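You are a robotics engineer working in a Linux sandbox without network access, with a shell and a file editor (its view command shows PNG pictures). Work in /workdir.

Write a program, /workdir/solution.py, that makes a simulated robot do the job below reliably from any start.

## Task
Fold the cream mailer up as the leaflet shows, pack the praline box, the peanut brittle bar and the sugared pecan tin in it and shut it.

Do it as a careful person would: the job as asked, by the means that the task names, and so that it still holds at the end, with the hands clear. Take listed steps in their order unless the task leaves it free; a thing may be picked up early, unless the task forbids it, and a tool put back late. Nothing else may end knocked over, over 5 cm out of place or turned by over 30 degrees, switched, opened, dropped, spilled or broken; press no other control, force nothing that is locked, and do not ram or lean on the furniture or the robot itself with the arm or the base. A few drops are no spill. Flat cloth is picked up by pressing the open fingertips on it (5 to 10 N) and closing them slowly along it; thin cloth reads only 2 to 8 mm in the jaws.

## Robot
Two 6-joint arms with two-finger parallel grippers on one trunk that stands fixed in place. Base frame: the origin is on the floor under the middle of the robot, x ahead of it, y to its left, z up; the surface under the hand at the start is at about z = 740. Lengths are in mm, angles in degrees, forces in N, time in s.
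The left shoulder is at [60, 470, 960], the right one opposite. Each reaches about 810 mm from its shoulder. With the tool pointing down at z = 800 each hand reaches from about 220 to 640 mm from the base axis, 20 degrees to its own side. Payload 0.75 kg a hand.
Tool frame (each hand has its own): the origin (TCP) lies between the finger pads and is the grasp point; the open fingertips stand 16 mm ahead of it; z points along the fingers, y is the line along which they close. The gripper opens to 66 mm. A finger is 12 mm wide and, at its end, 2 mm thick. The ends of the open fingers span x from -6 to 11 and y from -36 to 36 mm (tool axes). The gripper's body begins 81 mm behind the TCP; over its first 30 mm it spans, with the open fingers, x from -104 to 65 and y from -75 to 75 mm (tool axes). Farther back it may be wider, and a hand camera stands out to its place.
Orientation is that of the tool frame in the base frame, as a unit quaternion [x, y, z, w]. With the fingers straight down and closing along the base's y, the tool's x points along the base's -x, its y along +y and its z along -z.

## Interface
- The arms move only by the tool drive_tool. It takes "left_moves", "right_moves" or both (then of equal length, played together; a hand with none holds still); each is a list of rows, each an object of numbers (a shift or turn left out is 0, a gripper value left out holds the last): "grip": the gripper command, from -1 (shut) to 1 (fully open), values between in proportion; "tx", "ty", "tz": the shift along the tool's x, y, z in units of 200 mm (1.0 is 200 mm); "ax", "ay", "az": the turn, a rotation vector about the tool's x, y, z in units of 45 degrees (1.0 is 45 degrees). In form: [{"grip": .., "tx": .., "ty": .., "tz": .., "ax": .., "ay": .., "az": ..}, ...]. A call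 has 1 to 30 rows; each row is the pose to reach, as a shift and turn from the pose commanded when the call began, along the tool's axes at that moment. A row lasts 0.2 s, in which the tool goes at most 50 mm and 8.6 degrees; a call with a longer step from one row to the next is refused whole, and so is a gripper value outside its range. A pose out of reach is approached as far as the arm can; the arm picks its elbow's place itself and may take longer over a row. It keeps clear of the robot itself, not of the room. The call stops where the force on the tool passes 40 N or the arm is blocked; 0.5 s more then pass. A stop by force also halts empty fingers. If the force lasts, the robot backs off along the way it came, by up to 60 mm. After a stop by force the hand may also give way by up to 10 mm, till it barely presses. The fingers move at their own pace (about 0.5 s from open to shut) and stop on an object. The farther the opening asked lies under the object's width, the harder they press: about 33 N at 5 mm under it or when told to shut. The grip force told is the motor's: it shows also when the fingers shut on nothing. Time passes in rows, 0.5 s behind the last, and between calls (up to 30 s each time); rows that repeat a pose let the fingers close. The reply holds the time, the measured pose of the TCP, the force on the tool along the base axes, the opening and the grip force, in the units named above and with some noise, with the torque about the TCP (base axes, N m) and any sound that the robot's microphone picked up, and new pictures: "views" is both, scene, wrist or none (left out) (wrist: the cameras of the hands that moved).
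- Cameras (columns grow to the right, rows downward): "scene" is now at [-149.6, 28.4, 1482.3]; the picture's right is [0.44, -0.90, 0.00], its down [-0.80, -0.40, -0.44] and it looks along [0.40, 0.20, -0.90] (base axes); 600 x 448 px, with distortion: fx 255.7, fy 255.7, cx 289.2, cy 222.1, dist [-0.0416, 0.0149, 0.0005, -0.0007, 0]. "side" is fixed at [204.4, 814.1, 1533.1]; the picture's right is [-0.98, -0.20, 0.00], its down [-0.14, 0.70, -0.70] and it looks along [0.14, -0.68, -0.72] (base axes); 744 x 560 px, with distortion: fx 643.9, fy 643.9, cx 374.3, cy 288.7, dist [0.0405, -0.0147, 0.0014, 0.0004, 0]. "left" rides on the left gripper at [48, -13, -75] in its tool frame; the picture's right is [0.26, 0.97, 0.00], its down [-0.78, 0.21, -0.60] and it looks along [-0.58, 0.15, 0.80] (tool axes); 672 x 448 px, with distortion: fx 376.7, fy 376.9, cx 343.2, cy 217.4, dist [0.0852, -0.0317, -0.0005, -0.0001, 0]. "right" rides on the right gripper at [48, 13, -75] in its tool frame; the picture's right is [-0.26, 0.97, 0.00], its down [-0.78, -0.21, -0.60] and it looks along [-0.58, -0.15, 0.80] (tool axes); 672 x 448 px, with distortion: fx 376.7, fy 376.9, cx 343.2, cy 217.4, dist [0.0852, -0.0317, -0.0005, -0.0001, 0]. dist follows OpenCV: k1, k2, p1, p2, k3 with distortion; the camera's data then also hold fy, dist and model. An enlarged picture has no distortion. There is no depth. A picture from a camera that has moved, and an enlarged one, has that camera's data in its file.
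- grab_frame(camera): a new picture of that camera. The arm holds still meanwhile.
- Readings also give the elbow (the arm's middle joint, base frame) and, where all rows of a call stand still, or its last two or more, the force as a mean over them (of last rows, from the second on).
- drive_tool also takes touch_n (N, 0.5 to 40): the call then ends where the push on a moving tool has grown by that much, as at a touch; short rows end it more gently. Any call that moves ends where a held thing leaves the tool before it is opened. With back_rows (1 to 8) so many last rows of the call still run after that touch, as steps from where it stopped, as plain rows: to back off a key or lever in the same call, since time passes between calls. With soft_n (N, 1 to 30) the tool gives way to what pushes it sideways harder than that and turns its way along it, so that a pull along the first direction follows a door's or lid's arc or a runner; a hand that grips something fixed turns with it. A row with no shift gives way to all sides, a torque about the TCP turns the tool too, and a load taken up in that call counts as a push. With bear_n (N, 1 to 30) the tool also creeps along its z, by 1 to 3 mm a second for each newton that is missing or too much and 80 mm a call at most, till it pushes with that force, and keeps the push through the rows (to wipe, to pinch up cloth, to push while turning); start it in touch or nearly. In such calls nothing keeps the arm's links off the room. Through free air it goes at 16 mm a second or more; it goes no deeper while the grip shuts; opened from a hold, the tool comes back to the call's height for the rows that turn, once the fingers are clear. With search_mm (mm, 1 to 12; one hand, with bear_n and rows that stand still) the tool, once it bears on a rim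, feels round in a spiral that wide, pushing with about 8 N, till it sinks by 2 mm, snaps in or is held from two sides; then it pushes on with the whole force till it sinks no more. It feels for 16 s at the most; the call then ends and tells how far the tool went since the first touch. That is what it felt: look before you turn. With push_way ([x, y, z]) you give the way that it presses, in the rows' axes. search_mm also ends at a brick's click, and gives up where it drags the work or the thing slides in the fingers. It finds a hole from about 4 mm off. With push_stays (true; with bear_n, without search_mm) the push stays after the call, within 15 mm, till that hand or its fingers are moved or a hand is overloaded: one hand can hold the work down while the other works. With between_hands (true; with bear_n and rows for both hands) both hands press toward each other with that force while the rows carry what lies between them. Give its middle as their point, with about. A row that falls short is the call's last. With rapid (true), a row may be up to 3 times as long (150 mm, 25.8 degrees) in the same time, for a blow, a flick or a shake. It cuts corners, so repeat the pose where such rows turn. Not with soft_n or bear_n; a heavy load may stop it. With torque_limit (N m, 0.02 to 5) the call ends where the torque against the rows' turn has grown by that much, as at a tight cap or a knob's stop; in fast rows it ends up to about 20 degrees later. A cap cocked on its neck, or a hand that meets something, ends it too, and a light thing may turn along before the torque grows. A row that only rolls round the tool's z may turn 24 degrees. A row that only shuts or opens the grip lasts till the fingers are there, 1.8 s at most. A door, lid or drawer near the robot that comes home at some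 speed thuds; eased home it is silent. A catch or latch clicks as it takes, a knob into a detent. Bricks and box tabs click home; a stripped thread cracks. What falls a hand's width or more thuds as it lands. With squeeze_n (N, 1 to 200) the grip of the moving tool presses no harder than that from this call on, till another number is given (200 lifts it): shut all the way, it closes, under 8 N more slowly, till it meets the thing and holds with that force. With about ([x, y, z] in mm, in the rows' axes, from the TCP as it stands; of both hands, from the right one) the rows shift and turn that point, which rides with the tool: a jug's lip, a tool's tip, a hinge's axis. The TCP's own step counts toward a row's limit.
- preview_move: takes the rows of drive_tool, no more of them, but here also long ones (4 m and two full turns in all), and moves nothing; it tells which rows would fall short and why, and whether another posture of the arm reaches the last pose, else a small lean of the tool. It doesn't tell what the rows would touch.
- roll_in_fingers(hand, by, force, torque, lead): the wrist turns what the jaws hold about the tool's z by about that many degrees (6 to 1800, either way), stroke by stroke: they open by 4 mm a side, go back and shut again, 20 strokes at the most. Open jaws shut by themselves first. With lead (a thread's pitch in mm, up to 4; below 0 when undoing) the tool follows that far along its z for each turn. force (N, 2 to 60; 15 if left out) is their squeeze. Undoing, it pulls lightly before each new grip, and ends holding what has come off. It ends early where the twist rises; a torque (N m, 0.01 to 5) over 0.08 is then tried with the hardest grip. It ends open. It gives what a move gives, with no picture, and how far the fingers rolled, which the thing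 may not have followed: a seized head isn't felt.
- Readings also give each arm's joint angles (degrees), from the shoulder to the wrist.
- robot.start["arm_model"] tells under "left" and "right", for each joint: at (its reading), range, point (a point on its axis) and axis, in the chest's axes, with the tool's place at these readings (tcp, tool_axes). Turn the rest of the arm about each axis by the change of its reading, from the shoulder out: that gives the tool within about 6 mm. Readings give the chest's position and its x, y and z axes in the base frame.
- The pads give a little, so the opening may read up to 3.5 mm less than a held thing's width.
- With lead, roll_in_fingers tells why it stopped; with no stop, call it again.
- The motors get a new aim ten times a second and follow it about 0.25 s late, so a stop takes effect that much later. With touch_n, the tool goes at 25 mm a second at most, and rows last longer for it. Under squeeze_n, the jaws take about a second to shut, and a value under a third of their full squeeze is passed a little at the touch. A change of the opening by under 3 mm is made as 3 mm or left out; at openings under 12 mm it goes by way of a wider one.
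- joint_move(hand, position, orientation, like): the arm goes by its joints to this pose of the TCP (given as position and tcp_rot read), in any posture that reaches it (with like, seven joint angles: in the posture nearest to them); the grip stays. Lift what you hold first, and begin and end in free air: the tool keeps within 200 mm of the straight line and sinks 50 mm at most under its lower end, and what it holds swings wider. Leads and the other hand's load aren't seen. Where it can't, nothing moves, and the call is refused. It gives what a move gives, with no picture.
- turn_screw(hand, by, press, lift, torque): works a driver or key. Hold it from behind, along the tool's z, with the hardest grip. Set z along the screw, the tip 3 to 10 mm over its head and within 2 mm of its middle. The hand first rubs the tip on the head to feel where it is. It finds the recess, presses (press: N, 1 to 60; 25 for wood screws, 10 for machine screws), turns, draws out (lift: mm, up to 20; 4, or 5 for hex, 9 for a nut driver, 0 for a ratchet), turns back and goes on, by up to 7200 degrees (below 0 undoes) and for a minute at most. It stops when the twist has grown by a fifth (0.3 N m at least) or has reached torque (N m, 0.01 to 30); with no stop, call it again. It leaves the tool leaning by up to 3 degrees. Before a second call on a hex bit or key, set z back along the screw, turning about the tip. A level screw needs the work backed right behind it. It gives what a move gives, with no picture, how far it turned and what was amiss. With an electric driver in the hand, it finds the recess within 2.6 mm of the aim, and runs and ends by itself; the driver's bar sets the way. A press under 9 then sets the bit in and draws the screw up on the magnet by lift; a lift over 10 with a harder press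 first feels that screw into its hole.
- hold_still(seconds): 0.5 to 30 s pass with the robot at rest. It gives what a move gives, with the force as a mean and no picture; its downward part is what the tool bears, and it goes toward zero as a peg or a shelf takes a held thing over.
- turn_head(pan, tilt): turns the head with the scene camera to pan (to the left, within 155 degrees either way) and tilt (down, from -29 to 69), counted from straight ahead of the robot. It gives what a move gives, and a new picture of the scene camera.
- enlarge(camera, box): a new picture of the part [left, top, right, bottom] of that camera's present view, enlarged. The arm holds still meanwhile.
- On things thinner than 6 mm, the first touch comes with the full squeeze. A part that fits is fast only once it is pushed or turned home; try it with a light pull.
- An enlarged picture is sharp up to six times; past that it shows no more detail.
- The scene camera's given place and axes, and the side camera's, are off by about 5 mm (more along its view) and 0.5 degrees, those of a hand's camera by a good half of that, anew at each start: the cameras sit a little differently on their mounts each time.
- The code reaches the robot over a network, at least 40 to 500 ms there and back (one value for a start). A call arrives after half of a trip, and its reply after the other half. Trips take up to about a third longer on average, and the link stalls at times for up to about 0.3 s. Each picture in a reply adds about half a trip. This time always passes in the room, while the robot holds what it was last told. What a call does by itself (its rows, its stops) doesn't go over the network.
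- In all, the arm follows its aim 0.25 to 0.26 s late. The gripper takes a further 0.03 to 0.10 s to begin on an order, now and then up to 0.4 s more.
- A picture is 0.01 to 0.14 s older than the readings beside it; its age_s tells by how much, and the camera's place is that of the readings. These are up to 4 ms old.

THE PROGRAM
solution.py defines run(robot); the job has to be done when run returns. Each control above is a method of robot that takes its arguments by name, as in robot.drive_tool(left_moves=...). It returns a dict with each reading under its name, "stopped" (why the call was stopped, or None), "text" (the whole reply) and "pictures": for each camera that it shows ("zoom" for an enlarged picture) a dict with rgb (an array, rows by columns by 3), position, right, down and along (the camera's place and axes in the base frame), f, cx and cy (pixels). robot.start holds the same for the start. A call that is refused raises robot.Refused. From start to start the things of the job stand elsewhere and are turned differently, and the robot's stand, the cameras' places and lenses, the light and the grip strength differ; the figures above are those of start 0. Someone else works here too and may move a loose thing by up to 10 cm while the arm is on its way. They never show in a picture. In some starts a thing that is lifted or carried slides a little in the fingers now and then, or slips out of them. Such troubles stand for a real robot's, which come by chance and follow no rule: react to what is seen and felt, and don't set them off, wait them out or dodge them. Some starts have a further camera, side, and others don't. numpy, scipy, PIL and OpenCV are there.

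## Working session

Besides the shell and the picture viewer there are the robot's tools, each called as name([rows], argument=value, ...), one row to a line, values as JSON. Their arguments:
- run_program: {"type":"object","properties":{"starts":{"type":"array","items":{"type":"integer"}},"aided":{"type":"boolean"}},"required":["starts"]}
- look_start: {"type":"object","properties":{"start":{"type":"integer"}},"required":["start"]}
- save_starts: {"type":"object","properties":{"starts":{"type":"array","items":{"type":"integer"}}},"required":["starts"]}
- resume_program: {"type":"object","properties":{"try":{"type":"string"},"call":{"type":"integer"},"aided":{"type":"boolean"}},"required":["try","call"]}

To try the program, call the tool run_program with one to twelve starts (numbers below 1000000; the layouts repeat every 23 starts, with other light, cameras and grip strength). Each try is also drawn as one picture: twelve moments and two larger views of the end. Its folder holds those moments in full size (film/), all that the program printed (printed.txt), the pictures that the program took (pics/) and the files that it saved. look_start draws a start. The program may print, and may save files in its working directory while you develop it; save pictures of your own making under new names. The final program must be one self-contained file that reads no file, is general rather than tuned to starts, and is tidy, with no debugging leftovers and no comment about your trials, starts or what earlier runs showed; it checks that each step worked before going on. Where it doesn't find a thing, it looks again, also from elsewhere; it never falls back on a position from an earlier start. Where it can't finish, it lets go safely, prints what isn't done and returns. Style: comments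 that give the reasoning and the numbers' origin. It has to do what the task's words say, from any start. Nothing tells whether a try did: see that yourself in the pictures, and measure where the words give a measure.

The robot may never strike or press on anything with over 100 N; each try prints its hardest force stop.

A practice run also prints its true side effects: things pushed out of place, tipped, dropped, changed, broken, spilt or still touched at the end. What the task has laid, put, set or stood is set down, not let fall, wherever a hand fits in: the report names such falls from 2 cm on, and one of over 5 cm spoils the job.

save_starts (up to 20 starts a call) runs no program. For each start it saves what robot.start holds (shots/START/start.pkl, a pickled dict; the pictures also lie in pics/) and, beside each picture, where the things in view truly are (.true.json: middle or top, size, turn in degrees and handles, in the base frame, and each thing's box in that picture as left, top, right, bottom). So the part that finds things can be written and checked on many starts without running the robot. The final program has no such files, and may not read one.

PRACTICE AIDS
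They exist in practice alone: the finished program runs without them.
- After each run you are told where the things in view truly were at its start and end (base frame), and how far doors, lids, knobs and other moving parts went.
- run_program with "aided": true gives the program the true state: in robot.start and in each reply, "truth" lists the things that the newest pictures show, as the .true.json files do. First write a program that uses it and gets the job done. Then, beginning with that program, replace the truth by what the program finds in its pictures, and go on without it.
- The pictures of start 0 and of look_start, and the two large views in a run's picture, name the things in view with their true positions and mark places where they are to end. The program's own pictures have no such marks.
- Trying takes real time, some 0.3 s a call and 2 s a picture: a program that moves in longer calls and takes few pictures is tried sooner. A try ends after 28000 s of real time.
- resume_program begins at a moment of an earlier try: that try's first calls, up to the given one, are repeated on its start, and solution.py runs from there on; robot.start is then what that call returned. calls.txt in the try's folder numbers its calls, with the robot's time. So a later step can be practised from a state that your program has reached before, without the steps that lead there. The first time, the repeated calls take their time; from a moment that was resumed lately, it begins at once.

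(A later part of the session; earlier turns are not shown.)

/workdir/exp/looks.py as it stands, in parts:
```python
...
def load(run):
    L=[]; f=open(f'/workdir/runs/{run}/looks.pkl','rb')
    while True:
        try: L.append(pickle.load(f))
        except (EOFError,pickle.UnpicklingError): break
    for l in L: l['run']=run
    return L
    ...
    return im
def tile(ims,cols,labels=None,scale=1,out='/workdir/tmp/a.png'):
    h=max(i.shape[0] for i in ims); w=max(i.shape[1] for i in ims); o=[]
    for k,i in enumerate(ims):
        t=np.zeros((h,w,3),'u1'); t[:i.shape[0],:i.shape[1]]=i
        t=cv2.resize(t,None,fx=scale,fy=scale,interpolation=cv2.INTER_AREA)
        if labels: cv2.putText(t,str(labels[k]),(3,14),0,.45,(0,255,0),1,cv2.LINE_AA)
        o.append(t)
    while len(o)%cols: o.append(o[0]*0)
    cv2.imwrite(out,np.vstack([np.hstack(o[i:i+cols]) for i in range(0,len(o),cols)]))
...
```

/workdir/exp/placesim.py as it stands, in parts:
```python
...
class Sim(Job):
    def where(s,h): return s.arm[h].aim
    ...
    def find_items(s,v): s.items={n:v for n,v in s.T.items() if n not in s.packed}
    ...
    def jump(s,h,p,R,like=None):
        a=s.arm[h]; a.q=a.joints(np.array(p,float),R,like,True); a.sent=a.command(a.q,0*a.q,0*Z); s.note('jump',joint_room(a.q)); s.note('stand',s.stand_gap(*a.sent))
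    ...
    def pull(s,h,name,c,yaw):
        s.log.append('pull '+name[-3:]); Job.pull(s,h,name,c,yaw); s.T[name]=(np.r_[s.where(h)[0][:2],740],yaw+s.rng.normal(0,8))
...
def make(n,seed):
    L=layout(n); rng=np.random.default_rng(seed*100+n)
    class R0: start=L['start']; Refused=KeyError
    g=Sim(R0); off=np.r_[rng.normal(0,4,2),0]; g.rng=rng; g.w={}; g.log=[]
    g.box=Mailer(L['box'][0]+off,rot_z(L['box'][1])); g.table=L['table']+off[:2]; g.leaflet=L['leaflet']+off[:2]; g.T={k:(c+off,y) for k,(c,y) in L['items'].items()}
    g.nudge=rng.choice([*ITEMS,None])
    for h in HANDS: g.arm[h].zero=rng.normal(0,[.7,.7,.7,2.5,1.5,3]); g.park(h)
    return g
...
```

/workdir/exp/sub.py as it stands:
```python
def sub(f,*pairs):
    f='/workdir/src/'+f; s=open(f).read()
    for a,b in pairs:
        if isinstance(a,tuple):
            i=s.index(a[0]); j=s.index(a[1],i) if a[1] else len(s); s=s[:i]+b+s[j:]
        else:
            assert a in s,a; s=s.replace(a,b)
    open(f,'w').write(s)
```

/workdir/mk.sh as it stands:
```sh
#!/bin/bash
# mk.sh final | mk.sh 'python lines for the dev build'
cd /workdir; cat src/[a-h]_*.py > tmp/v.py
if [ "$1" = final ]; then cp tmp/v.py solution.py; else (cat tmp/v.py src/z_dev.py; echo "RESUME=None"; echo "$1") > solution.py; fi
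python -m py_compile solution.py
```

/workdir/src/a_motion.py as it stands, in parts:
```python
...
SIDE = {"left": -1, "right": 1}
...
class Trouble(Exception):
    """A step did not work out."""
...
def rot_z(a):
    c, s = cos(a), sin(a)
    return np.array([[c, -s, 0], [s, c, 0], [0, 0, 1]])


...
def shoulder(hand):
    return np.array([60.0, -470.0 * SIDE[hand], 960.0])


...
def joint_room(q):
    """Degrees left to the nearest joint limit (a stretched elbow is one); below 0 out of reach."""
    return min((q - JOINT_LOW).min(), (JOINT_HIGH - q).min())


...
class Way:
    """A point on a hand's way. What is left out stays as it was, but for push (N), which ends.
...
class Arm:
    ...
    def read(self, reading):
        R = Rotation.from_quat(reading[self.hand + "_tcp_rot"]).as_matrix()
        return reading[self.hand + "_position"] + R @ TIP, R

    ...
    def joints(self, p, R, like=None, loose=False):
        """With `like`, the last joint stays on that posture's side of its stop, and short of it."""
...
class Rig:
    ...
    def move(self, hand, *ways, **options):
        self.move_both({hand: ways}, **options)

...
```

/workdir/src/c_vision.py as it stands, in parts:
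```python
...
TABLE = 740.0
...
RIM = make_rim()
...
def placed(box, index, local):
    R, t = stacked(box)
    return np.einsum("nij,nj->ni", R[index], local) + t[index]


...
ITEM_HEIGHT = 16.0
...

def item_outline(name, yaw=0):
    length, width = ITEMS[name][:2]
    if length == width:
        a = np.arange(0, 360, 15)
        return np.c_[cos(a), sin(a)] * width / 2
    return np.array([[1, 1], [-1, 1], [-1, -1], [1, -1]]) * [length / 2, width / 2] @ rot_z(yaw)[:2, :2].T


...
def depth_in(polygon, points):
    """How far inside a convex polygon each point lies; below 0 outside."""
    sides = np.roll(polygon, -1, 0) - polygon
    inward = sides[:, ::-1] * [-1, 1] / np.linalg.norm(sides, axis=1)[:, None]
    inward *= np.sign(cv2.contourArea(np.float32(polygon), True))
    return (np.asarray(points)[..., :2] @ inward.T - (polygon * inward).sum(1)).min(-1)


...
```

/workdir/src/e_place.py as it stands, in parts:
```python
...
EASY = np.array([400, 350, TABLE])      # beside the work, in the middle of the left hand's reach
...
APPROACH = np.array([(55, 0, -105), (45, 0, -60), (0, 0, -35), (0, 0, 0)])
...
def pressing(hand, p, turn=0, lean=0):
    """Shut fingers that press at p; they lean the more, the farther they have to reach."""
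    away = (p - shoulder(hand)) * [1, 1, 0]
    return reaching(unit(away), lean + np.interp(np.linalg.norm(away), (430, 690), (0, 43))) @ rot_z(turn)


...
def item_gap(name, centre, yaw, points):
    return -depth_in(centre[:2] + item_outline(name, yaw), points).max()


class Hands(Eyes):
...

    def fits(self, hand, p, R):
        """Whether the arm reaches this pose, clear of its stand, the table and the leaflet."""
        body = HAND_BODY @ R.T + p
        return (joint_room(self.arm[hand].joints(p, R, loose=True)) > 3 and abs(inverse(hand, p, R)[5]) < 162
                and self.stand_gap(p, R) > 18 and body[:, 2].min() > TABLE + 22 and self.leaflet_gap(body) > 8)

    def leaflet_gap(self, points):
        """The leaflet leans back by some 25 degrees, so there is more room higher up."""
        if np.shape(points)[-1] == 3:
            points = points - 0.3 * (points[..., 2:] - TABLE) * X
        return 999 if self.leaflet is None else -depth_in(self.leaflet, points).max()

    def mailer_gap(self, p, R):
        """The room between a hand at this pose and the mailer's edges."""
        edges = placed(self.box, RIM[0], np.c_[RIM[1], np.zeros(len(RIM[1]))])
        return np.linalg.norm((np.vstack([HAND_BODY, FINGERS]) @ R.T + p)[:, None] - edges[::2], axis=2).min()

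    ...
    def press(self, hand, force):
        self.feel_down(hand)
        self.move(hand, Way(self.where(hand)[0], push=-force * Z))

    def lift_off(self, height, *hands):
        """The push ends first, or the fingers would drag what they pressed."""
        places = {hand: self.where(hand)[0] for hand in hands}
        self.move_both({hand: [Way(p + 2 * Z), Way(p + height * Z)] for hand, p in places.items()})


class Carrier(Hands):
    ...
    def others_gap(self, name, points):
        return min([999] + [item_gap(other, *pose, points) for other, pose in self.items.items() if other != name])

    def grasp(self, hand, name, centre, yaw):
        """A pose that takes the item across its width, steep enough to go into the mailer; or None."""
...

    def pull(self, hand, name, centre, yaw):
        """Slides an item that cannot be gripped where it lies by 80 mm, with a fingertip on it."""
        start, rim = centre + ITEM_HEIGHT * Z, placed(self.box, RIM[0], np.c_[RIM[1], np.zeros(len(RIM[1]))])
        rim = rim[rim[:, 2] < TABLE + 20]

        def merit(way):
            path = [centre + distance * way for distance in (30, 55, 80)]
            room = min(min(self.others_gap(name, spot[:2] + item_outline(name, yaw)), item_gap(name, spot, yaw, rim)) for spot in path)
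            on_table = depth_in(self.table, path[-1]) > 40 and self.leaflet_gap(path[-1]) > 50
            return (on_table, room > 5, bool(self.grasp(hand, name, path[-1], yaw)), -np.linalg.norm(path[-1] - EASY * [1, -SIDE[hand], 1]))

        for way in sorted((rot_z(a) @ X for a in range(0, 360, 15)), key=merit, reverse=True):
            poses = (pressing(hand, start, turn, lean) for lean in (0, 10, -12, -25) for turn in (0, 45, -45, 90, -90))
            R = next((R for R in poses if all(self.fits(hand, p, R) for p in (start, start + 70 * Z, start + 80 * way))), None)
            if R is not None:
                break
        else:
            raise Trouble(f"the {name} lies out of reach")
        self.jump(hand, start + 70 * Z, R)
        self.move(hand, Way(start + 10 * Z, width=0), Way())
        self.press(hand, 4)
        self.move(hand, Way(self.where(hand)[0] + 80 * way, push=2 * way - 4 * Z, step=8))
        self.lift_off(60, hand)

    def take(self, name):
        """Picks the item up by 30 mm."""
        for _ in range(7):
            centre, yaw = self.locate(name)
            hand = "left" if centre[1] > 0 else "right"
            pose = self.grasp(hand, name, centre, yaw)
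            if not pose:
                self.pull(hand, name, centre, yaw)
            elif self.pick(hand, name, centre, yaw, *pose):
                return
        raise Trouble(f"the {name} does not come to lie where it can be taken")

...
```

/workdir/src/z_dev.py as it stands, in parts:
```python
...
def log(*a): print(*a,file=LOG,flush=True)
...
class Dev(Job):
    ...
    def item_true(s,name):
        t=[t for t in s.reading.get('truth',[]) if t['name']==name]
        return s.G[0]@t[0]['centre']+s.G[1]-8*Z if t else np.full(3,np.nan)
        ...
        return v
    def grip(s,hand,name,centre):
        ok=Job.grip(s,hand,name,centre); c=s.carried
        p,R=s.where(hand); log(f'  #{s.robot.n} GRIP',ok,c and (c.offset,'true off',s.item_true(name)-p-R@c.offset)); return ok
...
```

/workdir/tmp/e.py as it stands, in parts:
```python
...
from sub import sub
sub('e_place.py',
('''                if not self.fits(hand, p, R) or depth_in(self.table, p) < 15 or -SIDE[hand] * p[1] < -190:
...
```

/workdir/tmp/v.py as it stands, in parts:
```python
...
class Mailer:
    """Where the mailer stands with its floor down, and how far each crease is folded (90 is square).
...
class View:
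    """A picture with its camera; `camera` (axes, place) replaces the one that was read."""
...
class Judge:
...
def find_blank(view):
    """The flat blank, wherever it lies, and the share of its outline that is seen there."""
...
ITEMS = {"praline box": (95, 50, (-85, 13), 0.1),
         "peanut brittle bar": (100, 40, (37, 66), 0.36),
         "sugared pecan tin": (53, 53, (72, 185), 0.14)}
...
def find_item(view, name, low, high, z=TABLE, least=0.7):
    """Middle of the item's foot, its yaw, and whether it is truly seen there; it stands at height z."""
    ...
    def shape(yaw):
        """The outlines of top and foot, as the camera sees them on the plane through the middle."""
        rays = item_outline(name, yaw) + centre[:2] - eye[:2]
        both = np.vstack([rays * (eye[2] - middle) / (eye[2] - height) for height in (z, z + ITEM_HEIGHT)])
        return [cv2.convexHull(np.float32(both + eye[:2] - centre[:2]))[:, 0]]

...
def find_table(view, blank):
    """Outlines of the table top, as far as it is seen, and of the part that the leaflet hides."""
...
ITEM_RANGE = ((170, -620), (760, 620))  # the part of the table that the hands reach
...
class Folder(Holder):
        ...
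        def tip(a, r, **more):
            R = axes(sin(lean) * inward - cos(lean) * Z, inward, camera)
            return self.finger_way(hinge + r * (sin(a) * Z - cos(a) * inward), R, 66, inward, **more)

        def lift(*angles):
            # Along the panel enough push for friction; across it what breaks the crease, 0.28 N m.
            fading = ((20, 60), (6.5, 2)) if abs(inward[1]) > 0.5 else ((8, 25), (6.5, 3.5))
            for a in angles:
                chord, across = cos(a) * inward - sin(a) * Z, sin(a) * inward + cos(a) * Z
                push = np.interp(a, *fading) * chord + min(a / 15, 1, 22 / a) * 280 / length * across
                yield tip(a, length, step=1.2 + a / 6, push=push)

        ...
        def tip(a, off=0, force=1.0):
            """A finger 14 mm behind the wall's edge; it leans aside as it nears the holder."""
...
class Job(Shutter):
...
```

View /workdir/runs/073_start105/film.png

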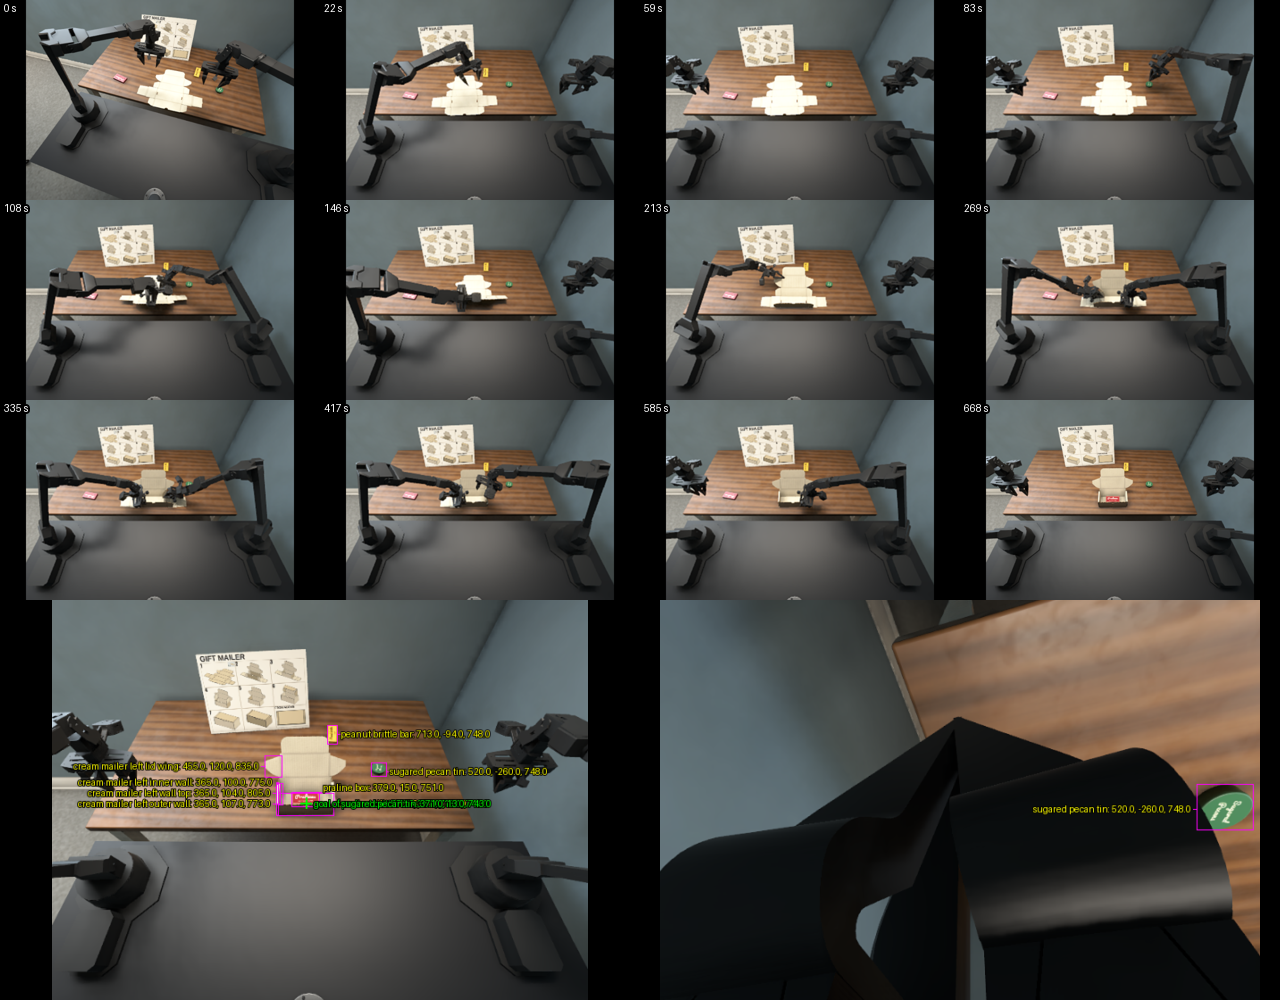

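```bash
cd /workdir/runs/073_start105; sed -n 60,100p calls.txt | tr '\n' ';'; ls pics | grep png | sed -n 30,50p | tr '\n' ' '; python - <<'E'
import cv2,glob,numpy as np
fs=[f for f in sorted(glob.glob('pics/*.png')) if 70<=int(f[5:8])<=104][:12]
ims=[]
for f in fs:
    im=cv2.imread(f); s=min(400/im.shape[1],270/im.shape[0]); im=cv2.resize(im,None,fx=s,fy=s); o=np.zeros((270,400,3),'u1'); o[:im.shape[0],:im.shape[1]]=im; cv2.putText(o,f[5:-4],(3,15),0,.5,(0,255,255),1); ims.append(o)
while len(ims)%3: ims.append(0*ims[0])
cv2.imwrite('/workdir/tmp/a.png',np.vstack([np.hstack(ims[i:i+3]) for i in range(0,len(ims),3)]))
E
cat /workdir/exp/placesim.py
```

```text
60 58.5 s enlarge;61 59.5 s enlarge;62 59.8 s enlarge;63 60.1 s enlarge;64 62.6 s joint_move;65 64.5 s joint_move;66 64.6 s preview_move;67 66.3 s drive_tool;68 66.4 s preview_move;69 67.8 s drive_tool;70 67.8 s preview_move;71 68.8 s drive_tool;72 68.8 s preview_move;73 71.8 s drive_tool;74 71.8 s preview_move;75 72.9 s drive_tool;76 72.9 s preview_move;77 75.1 s drive_tool;78 76.9 s joint_move;79 78.6 s joint_move;80 78.7 s enlarge;81 79.0 s enlarge;82 79.4 s enlarge;83 80.3 s enlarge;84 82.5 s joint_move;85 82.6 s preview_move;86 85.7 s drive_tool;87 85.8 s preview_move;88 87.2 s drive_tool;89 87.3 s preview_move;90 88.6 s drive_tool;91 88.7 s enlarge;92 90.9 s joint_move;93 90.9 s preview_move;94 94.1 s drive_tool;95 94.1 s preview_move;96 96.3 s drive_tool;97 96.3 s preview_move;98 98.3 s drive_tool;99 98.4 s preview_move;100 99.9 s drive_tool;052_zoom.png 053_zoom.png 068_zoom.png 069_zoom.png 071_zoom.png 072_zoom.png 092_zoom.png 093_zoom.png 094_zoom.png 095_zoom.png 105_zoom.png 135_zoom.png 137_zoom.png 148_zoom.png 163_zoom.png 177_zoom.png 199_zoom.png 200_zoom.png 211_zoom.png 225_zoom.png 239_zoom.png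 """kinematic simulation of place() and the picks for packing, over all layouts with noise"""
import sys,pickle,os,json; sys.path.insert(0,'/workdir/tmp')
exec(open('/workdir/tmp/v.py').read())
np.set_printoptions(precision=0,suppress=True,linewidth=200)
def truth(p):
    T=json.load(open(p)); T=T if isinstance(T,list) else [x for v in T.values() if isinstance(v,list) for x in v]
    return {t['name']:t for t in T if isinstance(t,dict)}
def layout(s):
    f=f'/workdir/tmp/lay{s}.pkl'
    if os.path.exists(f): return pickle.load(open(f,'rb'))
    st=pickle.load(open(f'/workdir/shots/{s}/start.pkl','rb')); T={}
    for cam in st['pictures']: T.update(truth(f'/workdir/shots/{s}/pics/000_{cam}.true.json'))
    m=T['cream mailer']; b=Mailer([*m['centre'][:2],740],rot_z(m['yaw'])); table,leaf=find_table(View(st['pictures']['scene']),b)
    L=dict(start={k:v for k,v in st.items() if k!='pictures'},box=(b.origin,b.yaw),table=table,leaflet=leaf,items={n:(np.r_[T[n]['centre'][:2],740.],T[n]['yaw']) for n in ITEMS if n in T})
    pickle.dump(L,open(f,'wb')); return L
class Sim(Job):
    def where(s,h): return s.arm[h].aim
    def call(s,*a,**k): pass
    def look(s,*a): pass
    def look_flat(s): pass
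    def overview(s): pass
    def survey(s): s.find_items(None)
    def find_items(s,v): s.items={n:v for n,v in s.T.items() if n not in s.packed}
    def note(s,k,v): s.w[k]=min(s.w.get(k,999),v)
    def jump(s,h,p,R,like=None):
        a=s.arm[h]; a.q=a.joints(np.array(p,float),R,like,True); a.sent=a.command(a.q,0*a.q,0*Z); s.note('jump',joint_room(a.q)); s.note('stand',s.stand_gap(*a.sent))
    def move_both(s,ways,**k):
        for h,w in ways.items():
            a=s.arm[h]; rows=a.plan(w)
            for r in rows: s.note('stand',s.stand_gap(*r[4])); s.note('leaflet',s.leaflet_gap(HAND_BODY@r[4][1].T+r[4][0]))
            a.q,a.lead,a.push,a.width,a.sent=rows[-1]
    def feel_down(s,*hs,depths=None):
        for h in hs: s.move(h,Way(s.arm[h].aim[0]-10*Z))
    def pick(s,h,name,c,yaw,p,R):
        if name==s.nudge:
            s.nudge=None
            for _ in range(99):
                q=c+rot_z(s.rng.uniform(0,360))@X*s.rng.uniform(70,100)
                rim=placed(s.box,RIM[0],np.c_[RIM[1],np.zeros(len(RIM[1]))])
                if depth_in(s.table,q)>50 and s.leaflet_gap(q)>50 and item_gap(name,q,yaw,rim)>10 and s.others_gap(name,q[:2]+item_outline(name,yaw))>10 and min(np.linalg.norm((q-shoulder(k))[:2]) for k in HANDS)<620: s.T[name]=(q,yaw); s.log.append('moved'); return False
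        s.jump(h,p+R@APPROACH[0],R); s.move(h,*[Way(p+R@a) for a in APPROACH[1:]],Way(p+30*Z)); s.carried=Load(h,name,R.T@(c-p),None,0); s.log.append('pick '+name[-3:]); return True
    def check_load(s): pass
    def load_slid(s): return False
    def holds(s,*a): return True
    def set_down(s,p):
        c=s.carried; Job.set_down(s,p); p,R=s.where(c.hand); s.T[c.name]=(np.r_[(p+R@c.offset)[:2],740],bearing(R[:,1])+90)
    def pull(s,h,name,c,yaw):
        s.log.append('pull '+name[-3:]); Job.pull(s,h,name,c,yaw); s.T[name]=(np.r_[s.where(h)[0][:2],740],yaw+s.rng.normal(0,8))
    def drag(s,route):
        s.p0={}; press=s.feel_down
        def fd(*hs): press(*hs); s.p0={h:s.where(h)[0] for h in HANDS}
        s.feel_down=fd
        try: Job.drag(s,route)
        finally: del s.feel_down
        a,b=[s.p0[h] for h in HANDS]; c,d=[s.where(h)[0] for h in HANDS]; t=wrap(bearing(d-c)-bearing(b-a)); o=(c+d)/2+rot_z(t)@(s.box.origin-(a+b)/2)
        k=np.clip(abs(t)/25+np.linalg.norm(o[:2]-s.box.origin[:2])/100,.4,1.5)
        s.box=Mailer(np.r_[o[:2]+s.rng.normal(0,2*k,2),740],rot_z(s.box.yaw+t+s.rng.normal(0,k))); s.log.append(f'drag({s.box.origin[0]:.0f},{s.box.origin[1]:.0f},{s.box.yaw:.0f})')
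def make(n,seed):
    L=layout(n); rng=np.random.default_rng(seed*100+n)
    class R0: start=L['start']; Refused=KeyError
    g=Sim(R0); off=np.r_[rng.normal(0,4,2),0]; g.rng=rng; g.w={}; g.log=[]
    g.box=Mailer(L['box'][0]+off,rot_z(L['box'][1])); g.table=L['table']+off[:2]; g.leaflet=L['leaflet']+off[:2]; g.T={k:(c+off,y) for k,(c,y) in L['items'].items()}
    g.nudge=rng.choice([*ITEMS,None])
    for h in HANDS: g.arm[h].zero=rng.normal(0,[.7,.7,.7,2.5,1.5,3]); g.park(h)
    return g
if __name__=='__main__':
  for n in eval(sys.argv[1]):
    for seed in eval(sys.argv[2]):
        g=make(n,seed); err=''
        try:
            g.place(); g.log.append('|')
            g.box=Mailer(HOME.origin,HOME.R).folded({'front':89,'back':64,**{f'{h} {k}':90 for h in HANDS for k in('outer','top','inner','front ear','back ear')}}); g.locked={'front':89}
            for name in g.T: g.put_in(name); g.packed.append(name)
        except Trouble as t: err='!! '+str(t)
        bad={k:round(v) for k,v in g.w.items() if v<{'jump':0,'stand':11,'leaflet':0}[k]}
        if err or bad or len(sys.argv)>3 or len(g.log)>13: print(n,seed,err,bad,' '.join(g.log),flush=True)
```

View /workdir/tmp/a.png

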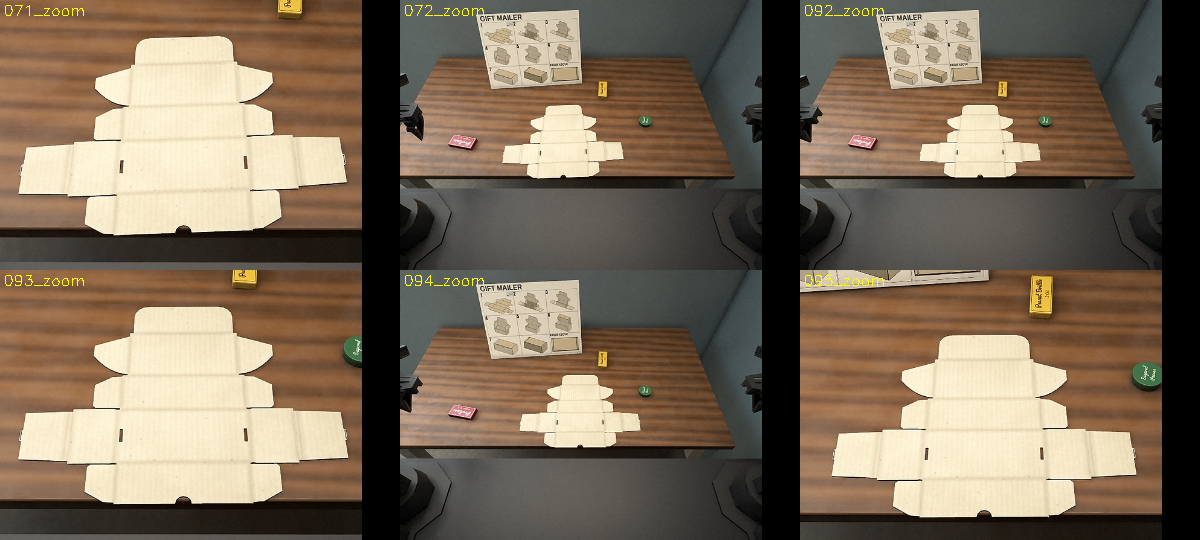

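```bash
cd /workdir; cat > exp/pull105.py <<'E'
import sys; sys.argv=['x']; exec(open('/workdir/exp/placesim.py').read().split("if __name__")[0])
def pic(f):
    j=json.load(open(f+'.json')); j['rgb']=cv2.imread(f+'.png')[...,::-1]; return j
d='/workdir/runs/073_start105/pics/'
for n in ('004','048','050','052','053','068','072'):
    v=View(pic(d+n+'_zoom'))
    if v.size[1]>400 and 0: continue
    print(n,v.size,[ (np.round(r[0][:2]),r[1],r[2]) for r in [find_item(v,k,*ITEM_RANGE) for k in ITEMS]][1])
v=View(pic(d+'053_zoom')); b,_=find_blank(v); print(b.origin,b.yaw); t,l=find_table(v,b); print(l)
for seed in range(8):
    g=make(13,seed); g.table,g.leaflet=t,l; g.nudge=None; g.find_items(None); n='peanut brittle bar'; c,yaw=g.T[n]
    try: g.pull('right',n,c,yaw); print(c,g.T[n][0]-c)
    except Trouble as e: print(e)
E
python exp/pull105.py; python - <<'E'
import cv2,numpy as np
d='/workdir/runs/073_start105/pics/'
cv2.imwrite('/workdir/tmp/a.png',np.hstack([cv2.imread(d+n+'_zoom.png')[:330] for n in ('053','068')]))
E
```

```text
004 [600 447] (array([649., -87.]), np.int64(175), np.True_)
048 [600 447] (array([649., -87.]), np.int64(175), np.True_)
050 [600 447] (array([649., -87.]), np.int64(175), np.True_)
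052 [600 447] (array([649., -87.]), np.int64(175), np.True_)
053 [600 447] (array([649., -87.]), np.int64(175), np.True_)
068 [600 447] (array([718., -93.]), np.int64(177), np.True_)
072 [600 447] (array([720., -93.]), np.int64(176), np.True_)
[374.  73. 740.] -87.71986987315533
[[898. 484.]
 [896. 484.]
 [878. 478.]
 [762. 436.]
 [752. 432.]
 [738. 426.]
 [738. 396.]
 [744. 330.]
 [758. 182.]
 [772.  38.]
 [776.   8.]
 [866.   8.]
 [898.  10.]]
[ 651. -100.  740.] [-57. -57.   0.]
[650. -86. 740.] [  0. -80.   0.]
[645. -92. 740.] [  0. -80.   0.]
[644. -83. 740.] [-21. -77.   0.]
[649. -93. 740.] [  0. -80.   0.]
[644. -87. 740.] [ 21. -77.   0.]
[648. -89. 740.] [  0. -80.   0.]
[637. -94. 740.] [-57. -57.   0.]
```

View /workdir/tmp/a.png

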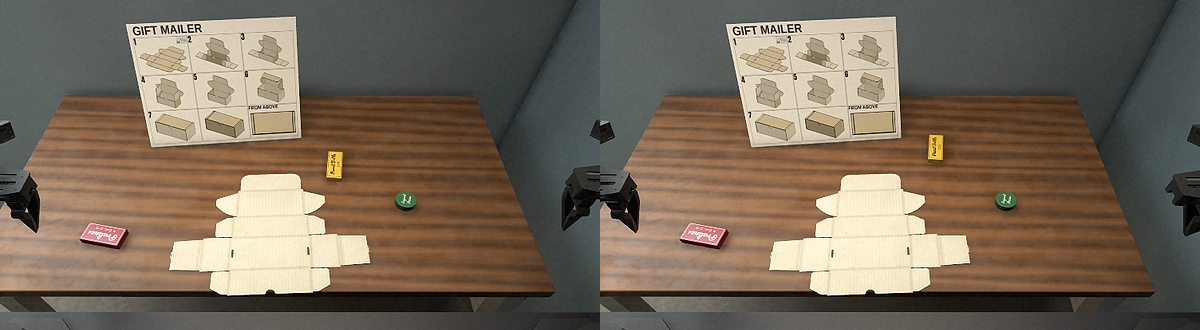

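```bash
cd /workdir; python - <<'E'
import sys; sys.path.insert(0,'exp')
from sub import sub
sub('z_dev.py',("    def grip(s,hand,name,centre):","""    def pull(s,hand,name,centre,yaw):
        log(f'  #{s.robot.n} PULL',hand,name,centre,yaw,'true',s.item_true(name))
        pickle.dump((hand,name,centre,yaw,s.table,s.leaflet,s.items,s.box.__dict__,s.arm[hand].zero),open(f'pull{s.robot.n}.pkl','wb'))
        Job.pull(s,hand,name,centre,yaw)
    def grip(s,hand,name,centre):"""))
E
./mk.sh 'Dev.STOP="crease the back wall"'
```

```text
(no output)
```

run_program(starts=[105], aided=true)

```text
start 105: the program ran to its end; ended at 114 s after 116 calls; force stops 0; side effects: none; picture: runs/074_start105/film.png
truly, at the start (base frame, mm): cream mailer middle [370.0, 71.0, 741.0], turned -88.0 degrees; praline box middle [413.0, 461.0, 748.0], turned 78.0 degrees; cream mailer inside top [374.0, 71.0, 743.0], turned -88.0 degrees; peanut brittle bar middle [644.0, -88.0, 748.0], turned -5.0 degrees; sugared pecan tin middle [520.0, -260.0, 748.0], turned -15.0 degrees; cream mailer right inner wall middle [378.0, -122.0, 741.0], turned to -0.0 degrees (shut 90.0, open 0.0); cream mailer left outer wall middle [365.0, 196.0, 741.0], turned to -0.0 degrees (shut 90.0, open 0.0); cream mailer left wall top middle [363.0, 231.0, 741.0], turned to -0.0 degrees (shut 90.0, open 0.0); cream mailer right wall top middle [377.0, -89.0, 741.0], turned to -0.0 degrees (shut 90.0, open 0.0); cream mailer left inner wall middle [362.0, 265.0, 741.0], turned to -0.0 degrees (shut 90.0, open 0.0); cream mailer right outer wall middle [375.0, -54.0, 741.0], turned to -0.0 degrees (shut 90.0, open 0.0); cream mailer right front ear middle [301.0, -41.0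, 741.0], turned to -0.0 degrees (shut 90.0, open 0.0); cream mailer left back ear middle [439.0, 183.0, 741.0], turned to 0.0 degrees (shut 90.0, open 0.0); cream mailer left front ear middle [292.0, 177.0, 741.0], turned to -0.0 degrees (shut 90.0, open 0.0); cream mailer right back ear middle [448.0, -35.0, 741.0], turned to 0.0 degrees (shut 90.0, open 0.0); cream mailer back wall middle [446.0, 74.0, 741.0], turned to -0.0 degrees (shut 90.0, open 0.0)
truly, at the end (base frame, mm): cream mailer middle [371.0, 6.0, 742.0], turned -90.0 degrees; praline box middle [413.0, 461.0, 748.0], turned 78.0 degrees; cream mailer inside top [375.0, 6.0, 743.0], turned -90.0 degrees; peanut brittle bar middle [394.0, -353.0, 748.0], turned -7.0 degrees; sugared pecan tin middle [520.0, -260.0, 748.0], turned -15.0 degrees; cream mailer left inner wall middle [370.0, 200.0, 742.0], turned to 0.0 degrees (shut 90.0, open 0.0); cream mailer right inner wall middle [372.0, -188.0, 742.0], turned to -0.0 degrees (shut 90.0, open 0.0); cream mailer left wall top middle [370.0, 166.0, 742.0], turned to 0.1 degrees (shut 90.0, open 0.0); cream mailer right wall top middle [372.0, -154.0, 742.0], turned to 0.1 degrees (shut 90.0, open 0.0); cream mailer left outer wall middle [371.0, 131.0, 741.0], turned to -0.0 degrees (shut 90.0, open 0.0); cream mailer left front ear middle [297.0, 115.0, 742.0], turned to 0.0 degrees (shut 90.0, open 0.0); cream mailer right outer wall middle [372.0, -119.0, 741.0], turned to -0.0 degrees (shut 90.0, open 0.0); cream mailer right front ear middle [298.0, -103.0, 742.0], turned to 0.0 degrees (shut 90.0, open 0.0)
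truly, parts that move: cream mailer right inner wall turns from 90 (shut) to 0 (open) degrees: -0 at the start, -0 to -0 on the way, -0 at the end; cream mailer left outer wall turns from 90 (shut) to 0 (open) degrees: -0 at the start, -0 to -0 on the way, -0 at the end; cream mailer left wall top turns from 90 (shut) to 0 (open) degrees: -0 at the start, -0 to 0.1 on the way, 0.1 at the end; cream mailer right wall top turns from 90 (shut) to 0 (open) degrees: -0 at the start, -0 to 0.1 on the way, 0.1 at the end; cream mailer left inner wall turns from 90 (shut) to 0 (open) degrees: -0 at the start, -0 to -0 on the way, 0 at the end; cream mailer right outer wall turns from 90 (shut) to 0 (open) degrees: -0 at the start, -0 to -0 on the way, -0 at the end; cream mailer right front ear turns from 90 (shut) to 0 (open) degrees: -0 at the start, -0 to -0 on the way, 0 at the end; cream mailer left back ear turns from 90 (shut) to 0 (open) degrees: 0 at the start, 0 to 0 on the way, 0 at the end
stopped at crease the back wall
```

```bash
cd /workdir; cut -c1-200 runs/074_start105/log.txt | head -40
```

```text
== #0 t0 find the mailer
  #1 joint  mailer[370 71  1 -88  0] box[413 461  8 78  0] bar[644 -88  8 -5  0] tin[ 520 -260  8 -15  0]
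CAL [ 0.2  0.7 -0.6 -0.7 -1.1  0.2] [-0.5  0.8 -1.1  1.4 -0.6  1.3] [ 0.2  0.  -0.1  0.5  0.8  8. ] (array([6.9, 0.3]), np.float64(0.0))
== #43 t42 lay the blank straight
  #47 PULL right peanut brittle bar [651. -87. 740.] 176 true [651.  -87.5 740. ]
  #50 pull R 168,267,28 e-2,0,2 w0 |
  #52 feel_down R 167,268,19 e-2,0,4 w0 |
  #54 press R 168,267,19 e0,-1,0 w0 |
  #56 pull R 247,263,19 e-1,-1,0 w0 | bar[ 644 -167  8  1  0]
  #60 PULL right peanut brittle bar [ 651. -166.  740.] 1 true [ 651.1 -166.5  740. ]
  #63 pull R 248,262,25 e-0,-2,-1 w0 |
  #65 feel_down R 247,263,18 e-1,-1,3 w0 | bar[ 646 -166  8  1  0]
  #67 press R 247,264,18 e-0,0,-0 w0 |
  #69 pull R 283,192,19 e-1,-1,1 w0 | bar[ 576 -204  8  2  0]
  #76 pick R 279,137,54 e-2,-0,1 w66 |
  #80 pick R 282,192,5 e-0,-0,1 w66 |
  #82 grip R 283,194,5 e0,2,1 w40 |
  #85 grip R 282,195,33 e-1,1,-2 w40 | bar[ 576 -203  37  1  0]
  #85 GRIP True (array([4.1, 0. , 4.6]), 'true off', array([ 2.5, -0.5,  1. ]))
  #87 stow R 422,8,36 e0,-0,0 w40 | bar[ 394 -352  37  -7  0]
  #89 set_down R 424,8,5 e2,-0,1 w40 | bar[ 394 -353  8  -7  0]
  #91 set_down R 424,7,5 e-0,-1,-0 w45 |
  #93 stow R 419,-11,104 e0,1,0 w45 |
  #101 drag L -124,-1,13 e1,-1,0 w0 R 125,-1,13 e-0,-1,-0 w0 |
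  #103 feel_down L -124,-1,3 e1,-1,1 w0 R 126,-1,5 e1,-1,3 w0 |
  #105 feel_down L -124,-1,3 e1,-1,5 w0 |
  #107 drag L -56,3,3 e-3,3,0 w0 R 196,-12,4 e-1,-2,-1 w0 | mailer[371 10  1 -90  0]
  #109 drag L -53,2,3 e-2,5,1 w0 R 199,-12,4 e2,-3,-1 w0 | mailer[371  7  1 -90  0]
== #116 t114 crease the back wall
END t114 real 109
```

```bash
cd /workdir; cat > exp/pull105.py <<'E'
import sys; sys.argv=['x']; exec(open('/workdir/exp/placesim.py').read().split("if __name__")[0])
import collections
hand,name,c,yaw,table,leaf,items,box,zero=pickle.load(open('/workdir/runs/074_start105/pull47.pkl','rb'))
def pic(f):
    j=json.load(open(f+'.json')); j['rgb']=cv2.imread(f+'.png')[...,::-1]; return j
v=View(pic('/workdir/runs/073_start105/pics/052_zoom')); b,_=find_blank(v); t2,l2=find_table(v,b); print(t2[:, :].T)
C=collections.Counter()
for seed in range(40):
    g=make(13,seed); r=g.rng; g.table,g.leaflet=(table,leaf) if seed%2 else (t2,l2); g.box=Mailer(**box); g.items=items; g.T=dict(items); g.arm[hand].zero=zero+r.normal(0,.2,6); g.arm[hand].shift=1.2*Z
    q=c+np.r_[r.normal(0,2,2),0]
    try: g.pull(hand,name,q,yaw); C[tuple(np.round(g.T[name][0]-q))]+=1
    except Trouble as e: C[str(e)]+=1
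print(C)
E
python exp/pull105.py; sed -n 48,60p runs/074_start105/calls.txt | tr '\n' ';'; diff <(head -47 runs/074_start105/calls.txt) <(head -47 runs/073_start105/calls.txt) | head; grep -h "moved\|PULL" runs/07[12]*/log.txt | head
```

```text
[[ 898.  376.  284.  276.  274.  274.  276.  300.  408.  676.  854.  858.  864.  872.  898.]
 [ 698.  698.  654.  650.  648. -512. -540. -544. -546. -546. -544. -542. -536. -520. -460.]]
Counter({(np.float64(0.0), np.float64(-80.0), np.float64(0.0)): 40})
48 47.3 s joint_move;49 47.4 s preview_move;50 49.1 s drive_tool;51 49.2 s preview_move;52 50.5 s drive_tool;53 50.6 s preview_move;54 51.4 s drive_tool;55 51.5 s preview_move;56 54.4 s drive_tool;57 54.4 s preview_move;58 56.2 s drive_tool;59 58.3 s joint_move;60 58.3 s enlarge;1c1
< 1 1.6 s joint_move
---
> 1 1.7 s joint_move
5,47c5,47
< 5 5.1 s enlarge
< 6 5.4 s grab_frame
< 7 5.5 s grab_frame
< 8 7.1 s joint_move
< 9 7.1 s grab_frame
```

```bash
cd /workdir; python - <<'E'
import sys; sys.path.insert(0,'exp')
from sub import sub
sub('c_vision.py',
("""def item_outline(name, yaw=0):
    length, width = ITEMS[name][:2]
""","""def item_outline(name, yaw=0, inset=0):
    length, width = np.array(ITEMS[name][:2]) - 2 * inset
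"""))
sub('e_place.py',
("""    def fits(self, hand, p, R):
""","""    def fits(self, hand, p, R, room=3):
"""),
("return (joint_room(self.arm[hand].joints(p, R, loose=True)) > 3 and","return (joint_room(self.arm[hand].joints(p, R, loose=True)) > room and"),
("and body[:, 2].min() > TABLE + 22 and","and body[:, 2].min() > TABLE + 18 and"),
(("    def pull(self, hand, name, centre, yaw):","    def take(self, name):"),
'''    def pull(self, hand, name, centre, yaw):
        """Slides an item that cannot be gripped where it lies by 80 mm, with a fingertip on it."""
        rim = placed(self.box, RIM[0], np.c_[RIM[1], np.zeros(len(RIM[1]))])
        rim, easy = rim[rim[:, 2] < TABLE + 20], EASY * [1, -SIDE[hand], 1]

        def merit(way):
            """A way is of use if the item can then be gripped, or has at least come nearer."""
            path = [centre + distance * way for distance in (30, 55, 80)]
            room = min(min(self.others_gap(name, spot[:2] + item_outline(name, yaw)), item_gap(name, spot, yaw, rim)) for spot in path)
            on_table = depth_in(self.table, path[-1]) > 40 and self.leaflet_gap(path[-1]) > 50
            gripped, gain = bool(self.grasp(hand, name, path[-1], yaw)), np.linalg.norm(centre - easy) - np.linalg.norm(path[-1] - easy)
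            return on_table and (gripped or gain > 20), room > 5, gripped, gain

        def free(path, R):
            return all(self.fits(hand, p, R, 1) and not (self.locked and self.mailer_gap(p, R) < 10) for p in path)

        # Far out, only the item's near end may be within reach. Pressed 12 mm inside its edge it does not tip.
        top = centre + ITEM_HEIGHT * Z
        end = min((top + [x, y, 0] for x, y in item_outline(name, yaw, 12)), key=lambda p: np.linalg.norm(p - shoulder(hand)))
        ways = sorted(((merit(way), way) for way in (rot_z(a) @ X for a in range(0, 360, 15))), key=lambda pair: pair[0], reverse=True)
        choices = ((start, way, pressing(hand, start, turn, lean)) for (useful, *_), way in ways if useful for start in (top, end)
                   for lean in (0, 8, -12, -25) for turn in (0, 45, -45, 90, -90))
        for start, way, R in choices:
            if free((start, start + 70 * Z, start + 80 * way), R):
                break
        else:
            raise Trouble(f"the {name} lies out of reach")
        self.jump(hand, start + 70 * Z, R)
        self.move(hand, Way(start + 10 * Z, width=0), Way())
        self.press(hand, 4)
        self.move(hand, Way(self.where(hand)[0] + 80 * way, push=2 * way - 4 * Z, step=8))
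        self.lift_off(60, hand)

'''))
s=open('exp/placesim.py').read()
a=s.index("    def pick(s,h,name"); b=s.index("        s.jump(h,p+R@APPROACH[0]")
s=s[:a]+'''    def someone(s,name,c,yaw):
        if name==s.nudge:
            s.nudge=None
            for _ in range(99):
                q=c+rot_z(s.rng.uniform(0,360))@X*s.rng.uniform(60,100)
                rim=placed(s.box,RIM[0],np.c_[RIM[1],np.zeros(len(RIM[1]))])
                if depth_in(s.table,q)>50 and s.leaflet_gap(q[:2]+item_outline(name,yaw))>0 and item_gap(name,q,yaw,rim)>10 and s.others_gap(name,q[:2]+item_outline(name,yaw))>10: s.T[name]=(q,yaw); s.log.append(f'moved{q[:2]}'); return True
    def pick(s,h,name,c,yaw,p,R):
        if s.someone(name,c,yaw): return False
'''+s[b:]
s=s.replace("s.log.append('pull '+name[-3:]); Job.pull(s,h,name,c,yaw); s.T[name]=(np.r_[s.where(h)[0][:2],740],yaw+s.rng.normal(0,8))",
"""if s.someone(name,c,yaw): return
        s.log.append('pull '+name[-3:]); lift=s.press
        def pr(h,f): lift(h,f); s.p1=s.where(h)[0]
        s.press=pr
        try: Job.pull(s,h,name,c,yaw)
        finally: del s.press
        s.T[name]=(c+(s.where(h)[0]-s.p1)*[1,1,0],yaw+s.rng.normal(0,8))""")
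open('exp/placesim.py','w').write(s)
E
./mk.sh final; nproc; for r in 'range(0,6)' 'range(6,12)' 'range(12,17)' 'range(17,23)'; do timeout 550 python exp/placesim.py "$r" 'range(20)' > "tmp/ps_$r.txt" 2>&1 & done; wait; cat tmp/ps_*.txt | cut -c1-260 | head -50
```

```text
2
0 0  {'stand': 11} moved[ 300. -203.] pick bar pick tin drag(386,69,-157) drag(375,1,-92) | pick box pick bar pick tin
13 14 !! the peanut brittle bar lies out of reach {} moved[713. -28.] pull bar
16 11  {'leaflet': -10} pick bar pick tin drag(366,-5,-91) drag(376,1,-90) | moved[650. 409.] pick box pick bar pick tin
6 16  {'stand': 10} pick bar pick tin drag(378,-3,-90) | pick box pick bar pick tin
```

```bash
cd /workdir; cat > exp/ends.py <<'E'
import sys,glob,cv2,numpy as np
ims=[]
for d in sorted(glob.glob(f'/workdir/runs/{sys.argv[1]}_*')):
    L=sorted(glob.glob(d+'/pics/*_left.png'),key=lambda f:int(f.split('/')[-1].split('_')[0]))[-1]; Zm=sorted(glob.glob(d+'/pics/*_zoom.png'),key=lambda f:int(f.split('/')[-1].split('_')[0]))[-1]
    a=cv2.resize(cv2.imread(L)[90:350,200:500],(208,180)); z=cv2.imread(Zm); h,w=z.shape[:2]; z=cv2.resize(z[int(h*.35):int(h*.95),int(w*.2):int(w*.8)],(208,180))
    o=np.hstack([a,z]); cv2.putText(o,d.split('start')[1],(3,15),0,.55,(0,255,255),2); ims.append(o)
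while len(ims)%3: ims.append(0*ims[0])
cv2.imwrite('/workdir/tmp/a.png',np.vstack([np.hstack(ims[i:i+3]) for i in range(0,len(ims),3)]))
E
python exp/ends.py 073
```

```text
(no output)
```

View /workdir/tmp/a.png

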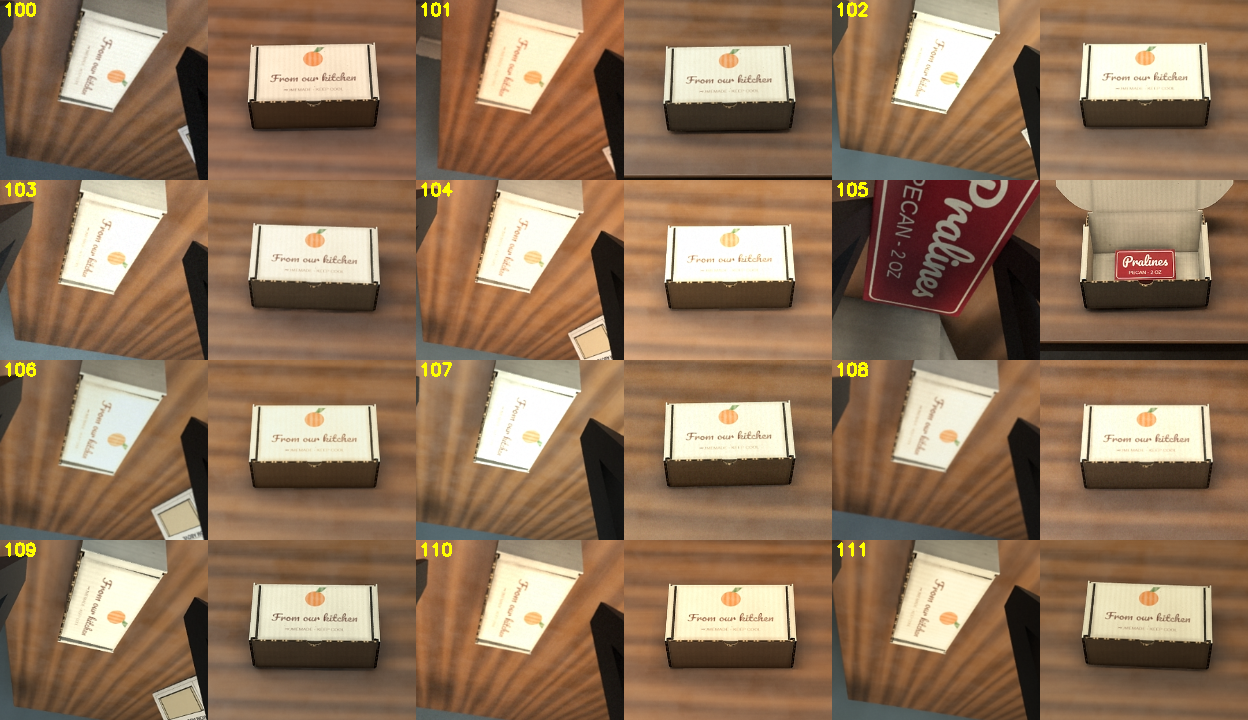

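```bash
cd /workdir/runs/073_start107; python - <<'E'
import cv2,glob,numpy as np
fs=sorted(glob.glob('pics/*_zoom.png'),key=lambda f:int(f[5:].split('_')[0]))[-24:]
ims=[]
for f in fs[::2]:
    im=cv2.imread(f); h,w=im.shape[:2]; o=cv2.resize(im[int(h*.15):,int(w*.15):int(w*.85)],(280,220)); cv2.putText(o,f[5:-9],(3,15),0,.5,(0,255,255),1); ims.append(o)
cv2.imwrite('/workdir/tmp/a.png',np.vstack([np.hstack(ims[i:i+4]) for i in range(0,len(ims),4)]))
E
```

```text
(no output)
```

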